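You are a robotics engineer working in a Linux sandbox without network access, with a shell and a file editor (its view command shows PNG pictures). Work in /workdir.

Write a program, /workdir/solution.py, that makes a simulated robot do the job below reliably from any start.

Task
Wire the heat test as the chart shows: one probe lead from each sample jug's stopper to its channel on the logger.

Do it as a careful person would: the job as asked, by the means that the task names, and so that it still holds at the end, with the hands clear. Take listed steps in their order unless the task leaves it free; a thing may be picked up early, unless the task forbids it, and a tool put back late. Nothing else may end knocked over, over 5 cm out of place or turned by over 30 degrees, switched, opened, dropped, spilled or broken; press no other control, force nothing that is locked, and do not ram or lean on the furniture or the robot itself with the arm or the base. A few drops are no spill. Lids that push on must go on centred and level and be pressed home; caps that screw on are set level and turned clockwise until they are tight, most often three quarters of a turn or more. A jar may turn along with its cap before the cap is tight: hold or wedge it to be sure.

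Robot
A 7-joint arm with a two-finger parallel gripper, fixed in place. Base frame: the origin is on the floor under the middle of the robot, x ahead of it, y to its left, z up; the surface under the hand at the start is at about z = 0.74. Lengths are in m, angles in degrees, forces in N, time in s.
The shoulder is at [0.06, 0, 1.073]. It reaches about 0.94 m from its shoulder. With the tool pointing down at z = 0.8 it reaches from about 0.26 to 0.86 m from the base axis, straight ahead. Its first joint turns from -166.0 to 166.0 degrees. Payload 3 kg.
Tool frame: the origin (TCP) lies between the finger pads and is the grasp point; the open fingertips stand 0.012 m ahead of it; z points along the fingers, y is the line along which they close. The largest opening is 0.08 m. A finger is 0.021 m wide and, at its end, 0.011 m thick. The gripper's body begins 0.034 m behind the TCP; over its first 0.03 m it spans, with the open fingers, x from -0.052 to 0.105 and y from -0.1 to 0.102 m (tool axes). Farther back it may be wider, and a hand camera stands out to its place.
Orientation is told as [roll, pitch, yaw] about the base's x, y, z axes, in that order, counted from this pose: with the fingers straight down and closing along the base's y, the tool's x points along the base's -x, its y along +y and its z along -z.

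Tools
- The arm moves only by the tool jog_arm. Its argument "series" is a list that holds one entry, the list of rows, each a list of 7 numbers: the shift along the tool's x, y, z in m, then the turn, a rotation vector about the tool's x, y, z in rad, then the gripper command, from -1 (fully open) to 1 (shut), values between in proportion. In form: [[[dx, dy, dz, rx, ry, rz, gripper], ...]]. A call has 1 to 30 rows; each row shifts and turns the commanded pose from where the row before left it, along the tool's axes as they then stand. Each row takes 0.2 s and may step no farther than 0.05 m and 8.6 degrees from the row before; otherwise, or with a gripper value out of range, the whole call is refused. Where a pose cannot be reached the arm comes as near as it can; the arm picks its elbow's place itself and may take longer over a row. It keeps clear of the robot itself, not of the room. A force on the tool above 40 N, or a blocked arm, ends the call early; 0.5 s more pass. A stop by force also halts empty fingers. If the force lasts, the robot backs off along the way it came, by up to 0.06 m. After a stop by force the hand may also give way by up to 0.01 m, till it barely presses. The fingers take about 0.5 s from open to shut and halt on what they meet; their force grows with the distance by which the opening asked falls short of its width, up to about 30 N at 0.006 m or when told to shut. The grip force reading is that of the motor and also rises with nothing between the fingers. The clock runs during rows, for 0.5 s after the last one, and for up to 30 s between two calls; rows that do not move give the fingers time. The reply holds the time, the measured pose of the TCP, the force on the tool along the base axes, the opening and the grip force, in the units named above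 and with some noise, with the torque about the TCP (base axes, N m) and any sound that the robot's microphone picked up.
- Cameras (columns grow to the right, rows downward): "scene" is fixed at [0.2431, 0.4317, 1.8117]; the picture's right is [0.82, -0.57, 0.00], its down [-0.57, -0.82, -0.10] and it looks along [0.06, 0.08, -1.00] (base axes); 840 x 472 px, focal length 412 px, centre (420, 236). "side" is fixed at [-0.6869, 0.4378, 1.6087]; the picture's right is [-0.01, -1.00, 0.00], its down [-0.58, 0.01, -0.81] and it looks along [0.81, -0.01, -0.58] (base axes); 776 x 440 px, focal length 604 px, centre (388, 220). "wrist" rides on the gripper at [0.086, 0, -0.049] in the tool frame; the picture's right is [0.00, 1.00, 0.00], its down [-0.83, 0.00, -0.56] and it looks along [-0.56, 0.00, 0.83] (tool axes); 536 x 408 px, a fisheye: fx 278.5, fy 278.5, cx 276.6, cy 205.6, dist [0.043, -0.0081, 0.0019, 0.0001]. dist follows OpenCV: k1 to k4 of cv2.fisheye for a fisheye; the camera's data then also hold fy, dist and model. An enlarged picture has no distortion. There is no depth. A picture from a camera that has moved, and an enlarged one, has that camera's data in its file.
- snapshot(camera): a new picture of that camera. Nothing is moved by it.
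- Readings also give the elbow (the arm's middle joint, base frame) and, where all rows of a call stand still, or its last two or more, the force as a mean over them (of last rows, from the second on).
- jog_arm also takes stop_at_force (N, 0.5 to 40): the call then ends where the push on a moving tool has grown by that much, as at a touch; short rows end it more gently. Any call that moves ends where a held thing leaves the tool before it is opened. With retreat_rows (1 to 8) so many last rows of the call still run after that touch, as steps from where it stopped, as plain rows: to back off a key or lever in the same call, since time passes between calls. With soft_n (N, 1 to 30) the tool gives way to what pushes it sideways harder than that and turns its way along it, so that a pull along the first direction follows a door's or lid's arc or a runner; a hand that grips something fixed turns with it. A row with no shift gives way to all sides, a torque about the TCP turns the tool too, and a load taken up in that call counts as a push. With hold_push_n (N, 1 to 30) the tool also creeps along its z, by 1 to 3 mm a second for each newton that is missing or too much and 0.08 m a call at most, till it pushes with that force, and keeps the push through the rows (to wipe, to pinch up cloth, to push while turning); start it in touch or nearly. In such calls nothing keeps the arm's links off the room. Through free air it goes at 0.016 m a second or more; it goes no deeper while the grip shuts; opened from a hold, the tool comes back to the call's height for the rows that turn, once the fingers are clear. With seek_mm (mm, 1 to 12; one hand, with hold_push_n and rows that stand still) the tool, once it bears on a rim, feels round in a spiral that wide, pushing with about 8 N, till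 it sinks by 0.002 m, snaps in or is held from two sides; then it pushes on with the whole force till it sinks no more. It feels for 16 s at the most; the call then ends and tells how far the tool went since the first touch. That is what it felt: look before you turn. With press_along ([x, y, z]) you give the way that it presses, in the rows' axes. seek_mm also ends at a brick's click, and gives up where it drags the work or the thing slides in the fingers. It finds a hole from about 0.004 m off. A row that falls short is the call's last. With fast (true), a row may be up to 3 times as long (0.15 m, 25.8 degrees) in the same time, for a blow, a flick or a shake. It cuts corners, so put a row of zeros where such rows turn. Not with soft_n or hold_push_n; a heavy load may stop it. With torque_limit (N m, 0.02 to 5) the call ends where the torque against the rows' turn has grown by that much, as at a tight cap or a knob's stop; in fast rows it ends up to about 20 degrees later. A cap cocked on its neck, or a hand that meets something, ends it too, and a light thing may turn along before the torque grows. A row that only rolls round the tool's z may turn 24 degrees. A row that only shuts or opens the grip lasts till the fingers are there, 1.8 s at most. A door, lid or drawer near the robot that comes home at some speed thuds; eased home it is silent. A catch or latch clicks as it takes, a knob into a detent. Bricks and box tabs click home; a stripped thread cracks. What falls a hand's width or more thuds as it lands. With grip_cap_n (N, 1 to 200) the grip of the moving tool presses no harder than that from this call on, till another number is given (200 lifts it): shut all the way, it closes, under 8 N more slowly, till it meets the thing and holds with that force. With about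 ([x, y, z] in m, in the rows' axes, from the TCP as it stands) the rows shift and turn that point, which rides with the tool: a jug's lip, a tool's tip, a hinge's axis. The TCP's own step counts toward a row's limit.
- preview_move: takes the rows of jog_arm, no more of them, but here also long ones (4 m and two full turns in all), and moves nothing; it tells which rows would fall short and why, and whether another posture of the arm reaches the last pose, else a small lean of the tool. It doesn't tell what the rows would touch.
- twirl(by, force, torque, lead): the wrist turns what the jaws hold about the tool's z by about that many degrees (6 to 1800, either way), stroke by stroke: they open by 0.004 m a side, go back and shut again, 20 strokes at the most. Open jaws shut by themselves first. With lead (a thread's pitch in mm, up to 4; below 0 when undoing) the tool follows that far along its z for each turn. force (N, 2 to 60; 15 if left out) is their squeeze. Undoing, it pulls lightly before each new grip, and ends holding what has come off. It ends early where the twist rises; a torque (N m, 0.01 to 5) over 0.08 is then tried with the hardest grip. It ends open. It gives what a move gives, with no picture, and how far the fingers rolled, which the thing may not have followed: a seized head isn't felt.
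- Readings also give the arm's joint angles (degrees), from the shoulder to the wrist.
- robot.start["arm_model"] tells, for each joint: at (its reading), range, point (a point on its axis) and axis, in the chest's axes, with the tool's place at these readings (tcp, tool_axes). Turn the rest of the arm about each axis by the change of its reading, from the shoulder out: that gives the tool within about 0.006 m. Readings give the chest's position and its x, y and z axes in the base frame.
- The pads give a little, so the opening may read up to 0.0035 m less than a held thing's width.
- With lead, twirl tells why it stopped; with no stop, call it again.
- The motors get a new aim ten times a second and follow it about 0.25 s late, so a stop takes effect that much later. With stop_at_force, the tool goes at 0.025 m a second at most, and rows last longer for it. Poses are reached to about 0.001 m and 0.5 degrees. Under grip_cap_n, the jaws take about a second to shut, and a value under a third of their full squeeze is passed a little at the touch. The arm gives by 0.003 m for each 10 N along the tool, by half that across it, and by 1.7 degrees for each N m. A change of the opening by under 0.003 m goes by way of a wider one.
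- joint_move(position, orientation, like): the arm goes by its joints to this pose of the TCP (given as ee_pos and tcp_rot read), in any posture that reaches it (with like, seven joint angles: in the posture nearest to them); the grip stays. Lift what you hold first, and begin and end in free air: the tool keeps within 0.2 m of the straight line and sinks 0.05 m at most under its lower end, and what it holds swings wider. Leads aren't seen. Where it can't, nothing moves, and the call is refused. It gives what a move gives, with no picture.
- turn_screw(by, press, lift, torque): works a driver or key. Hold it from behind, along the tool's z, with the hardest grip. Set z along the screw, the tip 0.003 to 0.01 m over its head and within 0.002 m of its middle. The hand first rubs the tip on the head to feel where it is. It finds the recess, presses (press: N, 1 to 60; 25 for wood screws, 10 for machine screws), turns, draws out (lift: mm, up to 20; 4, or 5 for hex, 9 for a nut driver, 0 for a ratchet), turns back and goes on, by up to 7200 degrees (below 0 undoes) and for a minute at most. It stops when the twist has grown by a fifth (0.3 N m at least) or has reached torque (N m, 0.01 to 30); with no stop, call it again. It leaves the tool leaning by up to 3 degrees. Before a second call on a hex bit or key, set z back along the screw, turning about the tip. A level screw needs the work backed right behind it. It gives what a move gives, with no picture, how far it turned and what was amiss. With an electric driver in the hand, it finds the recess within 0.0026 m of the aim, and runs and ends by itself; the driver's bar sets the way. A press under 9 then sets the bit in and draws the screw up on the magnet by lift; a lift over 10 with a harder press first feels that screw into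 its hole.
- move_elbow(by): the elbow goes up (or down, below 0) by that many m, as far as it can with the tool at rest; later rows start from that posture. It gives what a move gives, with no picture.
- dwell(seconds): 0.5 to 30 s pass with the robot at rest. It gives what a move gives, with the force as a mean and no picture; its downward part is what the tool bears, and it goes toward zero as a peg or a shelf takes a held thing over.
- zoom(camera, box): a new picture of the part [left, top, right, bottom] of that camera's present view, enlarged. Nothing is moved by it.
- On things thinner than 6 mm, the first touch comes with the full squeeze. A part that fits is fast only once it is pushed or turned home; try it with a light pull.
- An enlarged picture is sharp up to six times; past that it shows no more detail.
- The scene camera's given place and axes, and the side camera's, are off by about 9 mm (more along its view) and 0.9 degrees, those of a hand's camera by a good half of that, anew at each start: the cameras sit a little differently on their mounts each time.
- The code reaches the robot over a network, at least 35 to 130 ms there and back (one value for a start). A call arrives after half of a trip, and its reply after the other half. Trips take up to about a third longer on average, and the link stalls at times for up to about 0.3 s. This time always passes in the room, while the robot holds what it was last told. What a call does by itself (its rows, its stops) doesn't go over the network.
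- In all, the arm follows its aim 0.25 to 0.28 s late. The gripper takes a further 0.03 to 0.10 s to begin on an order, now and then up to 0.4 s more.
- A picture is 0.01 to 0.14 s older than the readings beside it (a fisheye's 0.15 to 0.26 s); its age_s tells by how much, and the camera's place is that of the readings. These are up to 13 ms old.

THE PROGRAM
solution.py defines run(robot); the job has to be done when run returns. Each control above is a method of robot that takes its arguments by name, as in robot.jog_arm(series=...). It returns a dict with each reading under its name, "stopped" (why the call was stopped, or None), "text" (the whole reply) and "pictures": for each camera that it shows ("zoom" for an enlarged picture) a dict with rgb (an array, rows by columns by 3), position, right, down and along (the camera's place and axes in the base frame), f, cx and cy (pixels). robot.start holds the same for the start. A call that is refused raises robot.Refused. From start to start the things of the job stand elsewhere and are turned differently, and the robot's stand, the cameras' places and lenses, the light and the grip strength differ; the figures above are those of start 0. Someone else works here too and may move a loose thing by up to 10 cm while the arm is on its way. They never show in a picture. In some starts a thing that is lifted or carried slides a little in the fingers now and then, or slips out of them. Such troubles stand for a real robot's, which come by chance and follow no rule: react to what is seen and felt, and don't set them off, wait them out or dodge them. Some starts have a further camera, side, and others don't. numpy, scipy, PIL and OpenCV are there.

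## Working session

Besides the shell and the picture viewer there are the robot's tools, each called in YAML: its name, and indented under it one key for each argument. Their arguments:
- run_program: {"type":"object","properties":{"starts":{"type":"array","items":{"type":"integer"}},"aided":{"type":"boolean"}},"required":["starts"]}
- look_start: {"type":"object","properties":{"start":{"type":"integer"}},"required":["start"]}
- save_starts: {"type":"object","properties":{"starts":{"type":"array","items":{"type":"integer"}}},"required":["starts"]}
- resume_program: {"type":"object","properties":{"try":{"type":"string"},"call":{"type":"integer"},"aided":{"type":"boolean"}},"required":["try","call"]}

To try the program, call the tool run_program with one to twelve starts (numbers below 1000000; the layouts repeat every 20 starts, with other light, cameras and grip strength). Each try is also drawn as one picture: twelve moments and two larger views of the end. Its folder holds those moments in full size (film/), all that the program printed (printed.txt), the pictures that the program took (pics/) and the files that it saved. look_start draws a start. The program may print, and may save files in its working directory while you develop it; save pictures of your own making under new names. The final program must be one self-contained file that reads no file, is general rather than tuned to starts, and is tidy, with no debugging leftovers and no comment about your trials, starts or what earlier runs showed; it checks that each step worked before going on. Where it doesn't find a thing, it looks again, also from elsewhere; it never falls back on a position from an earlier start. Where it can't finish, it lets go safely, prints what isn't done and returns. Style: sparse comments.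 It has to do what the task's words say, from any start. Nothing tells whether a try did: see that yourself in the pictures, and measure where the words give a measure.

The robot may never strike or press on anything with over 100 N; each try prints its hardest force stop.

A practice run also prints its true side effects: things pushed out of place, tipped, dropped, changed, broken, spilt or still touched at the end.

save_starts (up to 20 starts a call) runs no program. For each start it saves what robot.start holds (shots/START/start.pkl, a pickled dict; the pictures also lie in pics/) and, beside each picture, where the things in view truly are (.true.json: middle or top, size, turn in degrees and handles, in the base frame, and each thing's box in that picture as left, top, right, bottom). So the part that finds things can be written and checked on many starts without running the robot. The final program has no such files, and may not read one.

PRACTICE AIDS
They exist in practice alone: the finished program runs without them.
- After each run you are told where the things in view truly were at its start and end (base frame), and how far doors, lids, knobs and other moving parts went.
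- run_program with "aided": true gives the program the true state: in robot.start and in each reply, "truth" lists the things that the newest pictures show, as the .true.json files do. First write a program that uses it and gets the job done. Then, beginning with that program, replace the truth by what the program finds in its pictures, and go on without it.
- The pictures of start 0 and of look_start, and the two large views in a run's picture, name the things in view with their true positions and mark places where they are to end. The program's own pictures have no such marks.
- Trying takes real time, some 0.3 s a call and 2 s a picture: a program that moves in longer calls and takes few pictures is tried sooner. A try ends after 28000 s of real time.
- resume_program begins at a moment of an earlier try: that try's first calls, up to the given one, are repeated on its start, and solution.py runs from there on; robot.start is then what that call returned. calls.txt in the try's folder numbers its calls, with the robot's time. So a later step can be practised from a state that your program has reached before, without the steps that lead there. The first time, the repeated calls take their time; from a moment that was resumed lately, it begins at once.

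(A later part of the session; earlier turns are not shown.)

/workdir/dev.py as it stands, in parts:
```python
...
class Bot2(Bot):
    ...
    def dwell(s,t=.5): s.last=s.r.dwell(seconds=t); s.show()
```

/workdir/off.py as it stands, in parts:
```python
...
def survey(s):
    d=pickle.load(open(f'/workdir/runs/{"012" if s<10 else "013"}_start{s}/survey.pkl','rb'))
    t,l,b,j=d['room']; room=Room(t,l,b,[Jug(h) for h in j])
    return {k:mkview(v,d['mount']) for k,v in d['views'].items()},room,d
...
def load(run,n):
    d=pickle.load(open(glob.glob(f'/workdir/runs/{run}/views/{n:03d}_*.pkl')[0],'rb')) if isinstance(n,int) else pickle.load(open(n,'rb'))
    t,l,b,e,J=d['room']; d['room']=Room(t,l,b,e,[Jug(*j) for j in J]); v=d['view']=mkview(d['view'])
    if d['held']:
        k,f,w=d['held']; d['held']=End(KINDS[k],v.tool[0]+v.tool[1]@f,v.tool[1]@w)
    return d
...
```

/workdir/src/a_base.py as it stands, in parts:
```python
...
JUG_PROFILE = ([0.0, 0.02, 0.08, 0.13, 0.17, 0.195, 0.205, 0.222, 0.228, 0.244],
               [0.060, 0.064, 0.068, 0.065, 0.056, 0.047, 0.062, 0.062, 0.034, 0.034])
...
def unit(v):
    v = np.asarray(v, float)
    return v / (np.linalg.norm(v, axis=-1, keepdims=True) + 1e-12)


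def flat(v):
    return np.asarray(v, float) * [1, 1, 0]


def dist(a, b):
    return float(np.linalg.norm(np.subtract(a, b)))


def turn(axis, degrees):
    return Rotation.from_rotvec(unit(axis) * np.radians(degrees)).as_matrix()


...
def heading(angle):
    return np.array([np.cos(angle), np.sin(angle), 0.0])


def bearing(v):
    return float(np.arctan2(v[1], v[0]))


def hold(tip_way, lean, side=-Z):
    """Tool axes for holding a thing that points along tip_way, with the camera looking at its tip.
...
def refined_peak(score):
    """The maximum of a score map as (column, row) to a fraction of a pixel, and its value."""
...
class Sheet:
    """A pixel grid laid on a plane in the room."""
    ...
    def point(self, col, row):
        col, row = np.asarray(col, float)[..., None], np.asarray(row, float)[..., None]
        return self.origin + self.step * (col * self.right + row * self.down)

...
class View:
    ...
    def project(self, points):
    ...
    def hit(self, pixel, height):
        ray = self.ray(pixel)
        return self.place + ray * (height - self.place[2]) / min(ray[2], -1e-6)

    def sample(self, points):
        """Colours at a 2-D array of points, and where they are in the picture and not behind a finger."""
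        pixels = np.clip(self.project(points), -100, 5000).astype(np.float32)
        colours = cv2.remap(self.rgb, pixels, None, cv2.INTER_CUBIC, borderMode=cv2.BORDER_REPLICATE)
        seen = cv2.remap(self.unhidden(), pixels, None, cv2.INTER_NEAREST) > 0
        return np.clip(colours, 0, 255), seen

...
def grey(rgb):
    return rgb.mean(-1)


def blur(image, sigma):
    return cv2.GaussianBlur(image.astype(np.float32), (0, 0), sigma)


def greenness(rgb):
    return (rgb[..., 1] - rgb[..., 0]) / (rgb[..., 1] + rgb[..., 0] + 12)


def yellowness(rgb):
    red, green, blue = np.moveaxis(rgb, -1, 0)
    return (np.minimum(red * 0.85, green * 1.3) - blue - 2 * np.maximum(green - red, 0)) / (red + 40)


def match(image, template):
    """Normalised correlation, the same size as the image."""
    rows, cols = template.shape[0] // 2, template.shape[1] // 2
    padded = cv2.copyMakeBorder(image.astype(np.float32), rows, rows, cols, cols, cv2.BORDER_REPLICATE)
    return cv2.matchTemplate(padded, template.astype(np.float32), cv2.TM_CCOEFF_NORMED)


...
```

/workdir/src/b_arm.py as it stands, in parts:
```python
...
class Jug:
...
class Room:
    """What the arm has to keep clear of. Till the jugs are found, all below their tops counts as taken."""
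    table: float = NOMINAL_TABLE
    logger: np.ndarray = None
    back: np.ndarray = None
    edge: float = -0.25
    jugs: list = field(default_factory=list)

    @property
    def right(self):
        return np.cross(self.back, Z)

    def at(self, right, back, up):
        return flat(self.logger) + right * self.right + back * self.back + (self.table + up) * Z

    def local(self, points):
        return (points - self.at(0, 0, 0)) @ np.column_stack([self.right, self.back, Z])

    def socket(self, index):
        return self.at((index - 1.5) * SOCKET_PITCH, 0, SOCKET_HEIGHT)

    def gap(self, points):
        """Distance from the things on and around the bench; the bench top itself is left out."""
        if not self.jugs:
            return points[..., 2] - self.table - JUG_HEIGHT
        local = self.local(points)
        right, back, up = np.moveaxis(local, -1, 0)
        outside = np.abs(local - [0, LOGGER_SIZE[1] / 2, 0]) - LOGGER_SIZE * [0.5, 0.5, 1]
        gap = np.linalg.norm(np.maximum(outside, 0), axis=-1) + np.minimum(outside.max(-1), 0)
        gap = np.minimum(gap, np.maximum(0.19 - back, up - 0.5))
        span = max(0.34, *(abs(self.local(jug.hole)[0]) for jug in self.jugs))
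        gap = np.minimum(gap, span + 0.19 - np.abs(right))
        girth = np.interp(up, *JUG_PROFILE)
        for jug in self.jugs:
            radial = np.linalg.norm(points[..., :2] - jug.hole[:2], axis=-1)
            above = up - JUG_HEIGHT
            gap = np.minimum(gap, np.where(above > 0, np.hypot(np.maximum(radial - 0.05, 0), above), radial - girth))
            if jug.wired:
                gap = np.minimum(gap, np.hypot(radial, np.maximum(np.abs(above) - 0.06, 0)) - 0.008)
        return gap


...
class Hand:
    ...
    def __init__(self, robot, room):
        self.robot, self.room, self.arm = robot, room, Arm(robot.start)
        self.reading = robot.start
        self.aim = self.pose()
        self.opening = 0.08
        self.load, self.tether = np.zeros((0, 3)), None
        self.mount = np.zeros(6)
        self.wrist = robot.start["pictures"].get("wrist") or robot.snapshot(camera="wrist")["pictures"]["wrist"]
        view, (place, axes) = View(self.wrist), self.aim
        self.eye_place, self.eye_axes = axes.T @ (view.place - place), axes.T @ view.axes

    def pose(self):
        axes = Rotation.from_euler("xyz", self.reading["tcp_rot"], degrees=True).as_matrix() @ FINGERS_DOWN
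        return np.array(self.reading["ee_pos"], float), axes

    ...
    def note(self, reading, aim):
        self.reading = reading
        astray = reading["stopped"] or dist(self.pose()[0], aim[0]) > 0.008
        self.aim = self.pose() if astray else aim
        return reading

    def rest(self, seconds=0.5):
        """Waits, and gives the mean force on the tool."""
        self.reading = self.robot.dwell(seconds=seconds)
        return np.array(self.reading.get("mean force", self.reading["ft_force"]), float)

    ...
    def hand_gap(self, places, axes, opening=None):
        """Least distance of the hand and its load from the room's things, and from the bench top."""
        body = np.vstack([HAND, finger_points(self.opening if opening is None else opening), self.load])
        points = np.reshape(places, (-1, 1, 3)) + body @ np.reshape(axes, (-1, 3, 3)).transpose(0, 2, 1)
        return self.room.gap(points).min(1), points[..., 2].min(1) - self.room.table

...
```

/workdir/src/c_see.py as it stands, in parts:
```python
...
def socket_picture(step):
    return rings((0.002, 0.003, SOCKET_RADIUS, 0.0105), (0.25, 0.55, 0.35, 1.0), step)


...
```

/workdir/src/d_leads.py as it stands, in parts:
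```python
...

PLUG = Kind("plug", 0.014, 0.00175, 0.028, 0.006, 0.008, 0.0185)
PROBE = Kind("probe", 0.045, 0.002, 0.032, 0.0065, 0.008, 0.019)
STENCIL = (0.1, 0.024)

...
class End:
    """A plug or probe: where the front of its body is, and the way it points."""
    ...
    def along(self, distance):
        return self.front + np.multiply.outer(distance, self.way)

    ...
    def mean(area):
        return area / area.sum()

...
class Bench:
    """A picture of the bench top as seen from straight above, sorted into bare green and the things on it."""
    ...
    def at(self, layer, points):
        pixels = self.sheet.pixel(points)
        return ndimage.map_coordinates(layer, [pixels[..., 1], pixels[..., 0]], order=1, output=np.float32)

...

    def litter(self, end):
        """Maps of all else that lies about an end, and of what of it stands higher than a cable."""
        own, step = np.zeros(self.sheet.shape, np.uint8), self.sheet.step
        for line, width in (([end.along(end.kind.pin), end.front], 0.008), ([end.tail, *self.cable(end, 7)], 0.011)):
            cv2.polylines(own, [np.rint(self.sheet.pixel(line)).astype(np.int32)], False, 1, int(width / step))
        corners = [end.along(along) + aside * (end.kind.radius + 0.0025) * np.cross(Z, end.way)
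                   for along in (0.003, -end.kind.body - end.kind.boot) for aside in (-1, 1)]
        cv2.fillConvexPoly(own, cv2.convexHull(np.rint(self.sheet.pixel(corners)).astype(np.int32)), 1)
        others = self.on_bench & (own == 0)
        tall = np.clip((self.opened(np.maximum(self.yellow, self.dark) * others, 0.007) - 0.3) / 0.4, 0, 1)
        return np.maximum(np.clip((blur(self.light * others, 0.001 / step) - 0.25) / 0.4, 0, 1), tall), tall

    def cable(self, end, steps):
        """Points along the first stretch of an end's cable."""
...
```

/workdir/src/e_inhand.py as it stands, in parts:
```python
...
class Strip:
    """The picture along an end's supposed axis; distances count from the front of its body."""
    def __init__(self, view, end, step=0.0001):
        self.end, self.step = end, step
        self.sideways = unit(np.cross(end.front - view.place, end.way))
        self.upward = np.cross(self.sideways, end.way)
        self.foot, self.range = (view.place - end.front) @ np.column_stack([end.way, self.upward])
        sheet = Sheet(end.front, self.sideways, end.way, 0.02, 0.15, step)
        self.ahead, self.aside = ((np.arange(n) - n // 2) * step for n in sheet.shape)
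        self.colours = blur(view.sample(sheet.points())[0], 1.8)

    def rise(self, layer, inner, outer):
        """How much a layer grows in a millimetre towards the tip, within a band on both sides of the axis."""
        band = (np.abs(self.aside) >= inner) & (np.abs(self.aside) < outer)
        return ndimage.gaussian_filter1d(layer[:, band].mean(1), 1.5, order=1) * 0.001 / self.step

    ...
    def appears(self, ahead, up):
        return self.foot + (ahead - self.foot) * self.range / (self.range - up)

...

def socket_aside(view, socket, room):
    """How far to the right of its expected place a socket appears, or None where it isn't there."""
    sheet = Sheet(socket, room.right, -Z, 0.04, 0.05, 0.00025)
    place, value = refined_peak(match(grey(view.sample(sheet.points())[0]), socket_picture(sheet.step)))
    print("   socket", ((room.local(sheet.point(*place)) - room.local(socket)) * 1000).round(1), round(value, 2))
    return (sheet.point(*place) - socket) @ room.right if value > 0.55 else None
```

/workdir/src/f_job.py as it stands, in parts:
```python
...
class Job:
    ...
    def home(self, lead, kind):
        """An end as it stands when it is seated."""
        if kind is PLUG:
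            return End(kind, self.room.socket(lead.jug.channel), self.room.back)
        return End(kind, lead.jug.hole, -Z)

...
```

```bash
cd /workdir; cp -r src src_015; python - <<'E'
p='src/e_inhand.py'; s=open(p).read()
a=s.index("def socket_aside")
s=s[:a]+'''def sight_socket(view, socket, room):
    """Where a socket appears from close above it, or None where it isn't there."""
    sheet = Sheet(socket, room.right, -Z, 0.04, 0.055, 0.00025)
    place, value = refined_peak(match(grey(view.sample(sheet.points())[0]), socket_picture(sheet.step)))
    return view.hit(view.project(sheet.point(*place)), socket[2]) if value > 0.6 else None


def seat_gap(view, home):
    """How far an end stands out from where it is when seated, or None where it isn't seen there."""
    kind, strip = home.kind, Strip(view, home, 0.0002)
    length = kind.body + kind.boot
    boots = strip.rise(-np.log(strip.colours[..., 0] + 14), 0, 0.0015)
    shade = strip.colours[:, np.abs(strip.aside) < 0.003].mean(1)
    body = yellowness(shade) > 0.25 if kind is PROBE else (greenness(shade) < 0.05) & (grey(shade) < 0.6 * grey(shade).max())
    gaps = np.arange(-0.004, kind.pin, 0.0002)
    ends = np.interp(strip.appears(-gaps - length, 0.0025), strip.ahead, boots)
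    filled = np.interp(strip.appears(-gaps[:, None] - np.linspace(0.2, 0.9, 9) * kind.body, kind.radius), strip.ahead, body).mean(1)
    best = np.argmax(ends * (filled > 0.7))
    print("   seat", kind.name, round(gaps[best] * 1000, 1), round(ends[best], 2), round(filled[best], 2))
    return gaps[best] if ends[best] > 0.25 and filled[best] > 0.7 else None
'''
s=s.replace("0.02, 0.15, step)","0.02, 0.19, step)")
open(p,'w').write(s)

p='src/d_leads.py'; s=open(p).read()
s=s.replace("0.008, 0.0185)","0.008, 0.020)").replace("0.008, 0.019)","0.008, 0.0205)")
s=s.replace('''STENCIL = (0.1, 0.024)''','''CABLE_RADIUS = 0.00225
STENCIL = (0.1, 0.024)''')
s=s.replace('''    def litter(self, end):
        """Maps of all else that lies about an end, and of what of it stands higher than a cable."""
        own, step = np.zeros(self.sheet.shape, np.uint8), self.sheet.step
        for line, width in (([end.along(end.kind.pin), end.front], 0.008), ([end.tail, *self.cable(end, 7)], 0.011)):''','''    def litter(self, end, steps=7):
        """Maps of all else that lies about an end and its cable, and of what of it stands higher than a cable."""
        own, step = np.zeros(self.sheet.shape, np.uint8), self.sheet.step
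        for line, width in (([end.along(end.kind.pin), end.front], 0.008), ([end.tail, *self.cable(end, steps)], 0.011)):''')
open(p,'w').write(s)

p='src/b_arm.py'; s=open(p).read()
s=s.replace('''    jugs: list = field(default_factory=list)

''','''    jugs: list = field(default_factory=list)
    plugged: set = field(default_factory=set)

''')
s=s.replace('''        girth = np.interp(up, *JUG_PROFILE)
''','''        for index in self.plugged:
            offset = local - self.local(self.socket(index))
            gap = np.minimum(gap, np.linalg.norm(offset + Y * np.clip(-offset[..., 1:2], 0, 0.04), axis=-1) - 0.006)
        girth = np.interp(up, *JUG_PROFILE)
''')
s=s.replace('''        self.opening = 0.08
        self.load''','''        self.opening, self.snaps = 0.08, 0
        self.load''')
s=s.replace('''        self.reading = reading
        astray''','''        self.reading = reading
        self.snaps += any(sound in str(reading.get("heard")) for sound in ("snap", "click"))
        if reading.get("heard"): print("   heard", reading["heard"])
        if "40" in str(reading["stopped"]) or (reading["stopped"] and "asked" not in reading["stopped"]): print("   STOP", reading["stopped"][:90], reading["ft_force"])
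        astray''')
s=s.replace('''        self.reading = self.robot.dwell(seconds=seconds)
''','''        self.note(self.robot.dwell(seconds=seconds), self.aim)
''')
open(p,'w').write(s)
E
cat > src/e_hold.py <<'E'


# ---------------------------------------------------------------- choosing how to take hold

LEANS = (45, 40)
TOUCH_HEIGHT = 0.016
OVER_CABLES = 0.0052
SELF_SQUARING = np.radians(46)


@dataclass(frozen=True)
class Handle:
    """A part of a lead to close the fingers on, along from the front of an end's body."""
    along: float
    radius: float
    firm: bool = False
    cost: float = 0.0

    @property
    def thin(self):
        return self.radius < 0.003


@dataclass
class Pinch:
    """A way to take hold. A firm one holds an end for insertion; the others only serve to shift it."""
    handle: Handle
    place: np.ndarray
    axes: np.ndarray
    opening: float
    raised: bool
    dirt: float
    cost: float

    @property
    def way(self):
        return unit(flat(self.axes[:, 0]))

    def like(self, other):
        return dist(self.place, other.place) < 0.006 and self.way @ other.way > 0.95


def hover_offset(room):
    return 0.06 * Z - 0.03 * room.back


def both_sides(middle, way, along, aside):
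    """Points that fill a strip reaching to both sides of a line."""
    ahead, out = np.meshgrid(np.arange(-along, along + 1e-6, 0.0015), np.arange(-aside, aside + 1e-6, 0.0015))
    return middle + np.multiply.outer(ahead, way) + np.multiply.outer(out, np.cross(Z, way))


def pinches_on(handle, spot, line, length, litter, bench, hand):
    """The ways to close the fingers on a handle that lies along a line at a spot; length is what it has to each side."""
    room, (low, tall), found = hand.room, litter, []
    skews = np.radians(np.arange(-180, 180, 5))
    slants = np.arccos(np.abs(np.cos(skews)))
    halves = np.minimum(0.009 * np.tan(slants) + handle.radius / (np.cos(slants) + 1e-6), length)
    usable = (np.abs(skews) if handle.firm else slants * handle.thin) < SELF_SQUARING
    skews, slants, halves = (values[usable & (halves < 0.037)] for values in (skews, slants, halves))
    ways = np.array([heading(bearing(line) + skew) for skew in skews])
    # An end that the fingers turn square also slides forward.
    places = flat(spot + np.outer(0.005 * slants * handle.firm, line)) + (room.table + TOUCH_HEIGHT) * Z
    for lean in LEANS:
        frames = np.array([hold(way, lean) for way in ways])
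        gaps = np.min([hand.hand_gap(places + offset, frames, 0.04)[0] for offset in (0, 0.02 * Z, hover_offset(room))], 0)
        for i in np.flatnonzero(gaps > 0.005):
            place, way = places[i], ways[i]
            under_wrist = bench.at(tall, both_sides(place - 0.072 * way, way, 0.012, 0.018)).max() * (lean > 43)
            cost = handle.cost + slants[i] + max(0.015 - gaps[i], 0) / 0.015 + 2 * max(-way @ room.back, 0)
            cost += 0.02 * (LEANS[0] - lean) + 0.6 * under_wrist
            for spare in (0.003, 0.0055):
                half = halves[i] + spare
                cables = bench.at(low, both_sides(place, way, 0.006, half + 0.013)).max()
                ends = bench.at(tall, both_sides(place, way, 0.012, half + 0.015)).max()
                raised = cables > 0.2 and slants[i] < 0.2 and not handle.firm and not handle.thin
                dirt = max(cables * (0.1 if raised else 1), ends)
                found.append(Pinch(handle, place + raised * OVER_CABLES * Z, frames[i], min(2 * half, 0.08), raised, dirt,
                                   cost + 8 * dirt - 60 * spare))
    return found


def pinches(end, bench, hand, failed):
    """The ways to pick an end up, the best first."""
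    kind, litter, found = end.kind, bench.litter(end), []
    handles = [Handle(-kind.grip, kind.radius, firm=True)]
    handles += [Handle(shift - kind.body / 2, kind.radius, cost=2.5 + 40 * abs(shift)) for shift in (0, 0.007, -0.007)]
    if kind is PROBE:
        handles.append(Handle(0.55 * kind.pin, kind.pin_radius, cost=3.5))
    for handle in handles:
        if not found or found[0].cost > handle.cost - 0.3:
            length = max(kind.pin - handle.along, handle.along + kind.body + kind.boot)
            for pinch in pinches_on(handle, end.along(handle.along), end.way, length, litter, bench, hand):
                pinch.cost += 1.5 * sum(pinch.like(other) for other in failed)
                found.append(pinch)
            found.sort(key=lambda pinch: pinch.cost)
    return found


def cable_pinches(end, bench, hand, failed, far):
    """The ways to take an end's cable, the best first: close to the end, or as far along as it is seen."""
    steps, found = 80 if far else 32, []
    points, litter = bench.cable(end, steps), bench.litter(end, steps)
    strength = ndimage.uniform_filter1d(bench.at(bench.light * bench.on_bench, points), 3, mode="nearest")
    seen = np.flatnonzero(np.r_[strength < 0.2, True])[0]
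    for i in range(2, seen - 2, 2):
        handle = Handle(0.0, CABLE_RADIUS, cost=4 + 0.08 * (seen - i if far else i))
        found += pinches_on(handle, points[i], unit(points[i - 1] - points[i + 1]), 0.05, litter, bench, hand)
    for pinch in found:
        pinch.cost += 1.5 * sum(pinch.like(other) for other in failed)
    return sorted(found, key=lambda pinch: pinch.cost)


def drag_goal(pinch, spot, distance, bench, hand):
    """Where to drag a pinched lead so that what lies at a spot comes to a free part of the bench."""
    room = hand.room
    litter = blur(np.maximum.reduce([bench.light, bench.dark, bench.yellow]), 0.012 / bench.sheet.step)
    start_gap = hand.hand_gap(pinch.place, pinch.axes, 0.01)[0][0]
    best, best_cost = pinch.place, np.inf
    for angle, share in itertools.product(np.radians(np.arange(0, 360, 15)), (0.6, 1.0)):
        shift = share * distance * heading(angle)
        path = pinch.place + np.outer([0.25, 0.5, 1], shift)
        right, back, _ = room.local(spot + shift)
        cost = 8 * bench.at(litter, (spot + shift)[None])[0] + abs(back - 0.6 * room.edge) / 0.04 + max(abs(right) - 0.25, 0) / 0.06
        cost += max(room.edge + 0.025 - room.local(path[-1])[1], 0) / 0.005
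        if cost < best_cost and hand.hand_gap(path, pinch.axes, 0.01)[0].min() > min(start_gap, 0.012):
            best, best_cost = path[-1], cost
    return best


def clear_spots(held, tool, lying, bench, hand):
    """Places to lay a held end where it can then be taken firmly, the nearest first, each with the tool's pose."""
    kind, room, step = held.kind, hand.room, 0.002
    sheet = Sheet(room.at(0, (room.edge - 0.07) / 2, 0), room.right, -room.back, 0.7, -room.edge - 0.07, step)
    points = sheet.points()
    low, tall = (bench.at(layer, points) for layer in bench.litter(lying))
    low += 0.5 * bench.at(~bench.on_bench * 1.0, points)
    stencil = Sheet(np.zeros(3), room.right, -room.back, 0.18, 0.18, step).points()
    choices = []
    for angle in np.radians(np.arange(-90, 91, 15)):
        way = heading(bearing(room.back) + angle)
        ahead, aside = stencil @ way, np.abs(stencil @ np.cross(Z, way))
        area = (aside < 0.011) & (ahead > -kind.body) & (ahead < kind.body / 2 + kind.pin + 0.004)
        area |= (aside < 0.034) & (np.abs(ahead) < 0.018)
        behind = (aside < 0.015) & (ahead < 0) & (ahead > -0.09)
        dirt = sum(cv2.filter2D(layer, -1, mask.astype(np.float32), borderType=cv2.BORDER_REPLICATE)
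                   for layer, mask in ((low + tall, area), (0.05 * tall, behind)))[::4, ::4]
        places, spin = points[::4, ::4], np.arccos(np.clip(way @ held.way, -1, 1))
        brink = np.maximum(room.edge + 0.06 - room.local(places)[..., 1], 0)
        cost = np.sqrt(np.maximum(dirt, 0)) + np.linalg.norm(flat(places - held.middle), axis=-1) / 0.04 + spin + brink / 0.005
        choices += [(cost.flat[i], places.reshape(-1, 3)[i], way) for i in np.argsort(cost, axis=None)[:150]]
    for _, place, way in sorted(choices, key=lambda choice: choice[0]):
        spin = turn(Z, np.degrees(bearing(way) - bearing(held.way)))
        goal = flat(place) + spin @ (tool[0] - flat(held.middle)), spin @ tool[1]
        regrip = [place + height * Z for height in (TOUCH_HEIGHT, 0.06)]
        eased = hold(unit(way + 0.25 * room.back), LEANS[0])
        if hand.hand_gap(*goal)[0][0] > 0.012 and hand.hand_gap(regrip, eased, 0.04)[0].min() > 0.02:
            yield End(kind, place + kind.radius * Z + way * kind.body / 2, way), goal
E
cat > t5.py <<'E'
from off import *
D=pickle.load(open('ends.pkl','rb'))
class H(Hand):
    def __init__(s,room): s.room=room; s.opening=.04; s.load=np.zeros((0,3))
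for s,((t,l,b,e,J),E,a) in D.items():
    room=Room(t,l,b,e+.004,[Jug(h) for h in J]); h=H(room); o=[]
    V,_,d=survey(s); bench=Bench(V['top0'],room,room.at(0,-.12,0),1.2,.46,.001)
    t0=time.time()
    for n,f,w in E:
        k=PLUG if n=='plug' else PROBE; end=End(k,f,w); room.plugged=set(range(4)) if k is PROBE else set()
        P=pinches(end,bench,h,[])
        if not P or P[0].cost>6:
            C=cable_pinches(end,bench,h,[],False); p=C[0]
            o.append('%s:CABLE %.1f d%d->%s'%(n[:2],p.cost,1000*dist(p.place,end.tail),np.rint(1000*(room.local(drag_goal(p,end.middle,.08,bench,h))-room.local(p.place)))[:2]))
            if not P: continue
        p=P[0]; o.append('%s:%s%d%s%s'%(n[:2],'F' if p.handle.firm else 'p' if p.handle.thin else 'R' if p.raised else 's',np.degrees(np.arccos(np.clip(p.way@w,-1,1)))+.5,'/%.1f'%p.dirt if p.dirt>.05 else '','*' if p.axes[2,2]<-.74 else ''))
        if not p.handle.firm:
            sp=next(clear_spots(end,(p.place,p.axes),end,bench,h),None)
            o[-1]+='>%s'%(sp and '%d,%d,%d'%(*np.rint(1000*room.local(sp[0].middle)[:2]),round(np.degrees(bearing(sp[0].way)-bearing(b)))),)
    print(s,*o,round(time.time()-t0,1))
E
python t5.py
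```

```text
0 pl:F0 pl:F40 pl:s110>-86,-111,-60 pl:F0 pr:F5 pr:F0 pr:F0 pr:F20 1.3
1 pl:F0 pl:s80>130,-94,45 pl:F0 pl:s150>26,-118,-75 pr:F0 pr:F45 pr:F0 pr:s175>226,-134,90 2.4
2 pl:F40 pl:F0 pl:F30 pl:F0 pr:F0 pr:F0 pr:F0 pr:F10 0.7
3 pl:s85*>-22,-127,-90 pl:F30 pl:F10 pl:R180/0.1>114,-215,75 pr:F5 pr:F10 pr:F45 pr:F10 1.8
4 pl:F0 pl:s135>-118,-175,-90 pl:R175/0.1>-142,-175,-90 pl:s115*>50,-135,90 pr:F0 pr:F45 pr:F40 pr:F0 2.5
5 pl:F5 pl:R170/0.1>-166,-207,-90 pl:s135>74,-175,90 pl:s140>18,-111,-75 pr:F30 pr:s150>-62,-135,-90 pr:F0 pr:F5 3.2
6 pl:F35 pl:F40 pl:F0 pl:F40 pr:F15 pr:F0 pr:F0 pr:F40 0.8
7 pl:F0 pl:F0 pl:s135>146,-167,90 pl:F45 pr:F0 pr:F0 pr:F15 pr:F35 1.4
8 pl:s80*>34,-119,75 pl:F15 pl:F15 pl:R0/0.1>-198,-199,-15 pr:F5* pr:F0 pr:F45 pr:F15 1.8
9 pl:F5 pl:s60>-134,-71,-30 pl:F20* pl:F20 pr:F10 pr:F0* pr:R180/0.1>98,-215,90 pr:s60>-158,-159,-90 2.6
10 pl:F0 pl:F45 pl:F0 pl:F45 pr:F25 pr:F25 pr:F0 pr:F0 0.7
11 pl:s150>-70,-110,-75 pl:F10 pl:F0 pl:F45 pr:F30 pr:F0 pr:F5 pr:s150>-166,-118,-75 1.9
12 pl:F0 pl:F0 pl:s135>-22,-111,-75 pl:s145>106,-159,90 pr:F0 pr:F0 pr:s155>106,-135,90 pr:s145>-110,-135,-90 3.0
13 pl:F0 pl:R0/0.1>-230,-206,-75 pl:F40 pl:F35 pr:F20 pr:F0 pr:F0 pr:F0 1.6
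14 pl:F10 pl:s125>34,-127,90 pl:F20 pl:F45 pr:F10 pr:F20 pr:s135>114,-135,90 pr:F20 1.8
15 pl:F45 pl:F0 pl:s110*>-158,-79,-75 pl:s160*>2,-167,90 pr:F0 pr:F35 pr:s165>26,-175,90 pr:F25 1.8
16 pl:F0 pl:s125>90,-151,90 pl:F25 pl:F0 pr:F0 pr:s135>82,-127,90 pr:R0/0.1>-190,-103,-75 pr:F25 2.6
17 pl:F0 pl:F0 pl:s60>-142,-143,-75 pl:F25 pr:F0 pr:F5 pr:F5 pr:F20 1.3
18 pl:s135>-14,-111,-60 pl:F45 pl:F0 pl:F25 pr:F5 pr:p15>-54,-111,-75 pr:F25 pr:F30* 1.9
19 pl:F20 pl:s125>-6,-119,90 pl:s155>-6,-119,-90 pl:F5 pr:F5 pr:s125>74,-119,75 pr:F20 pr:F15 2.6
```

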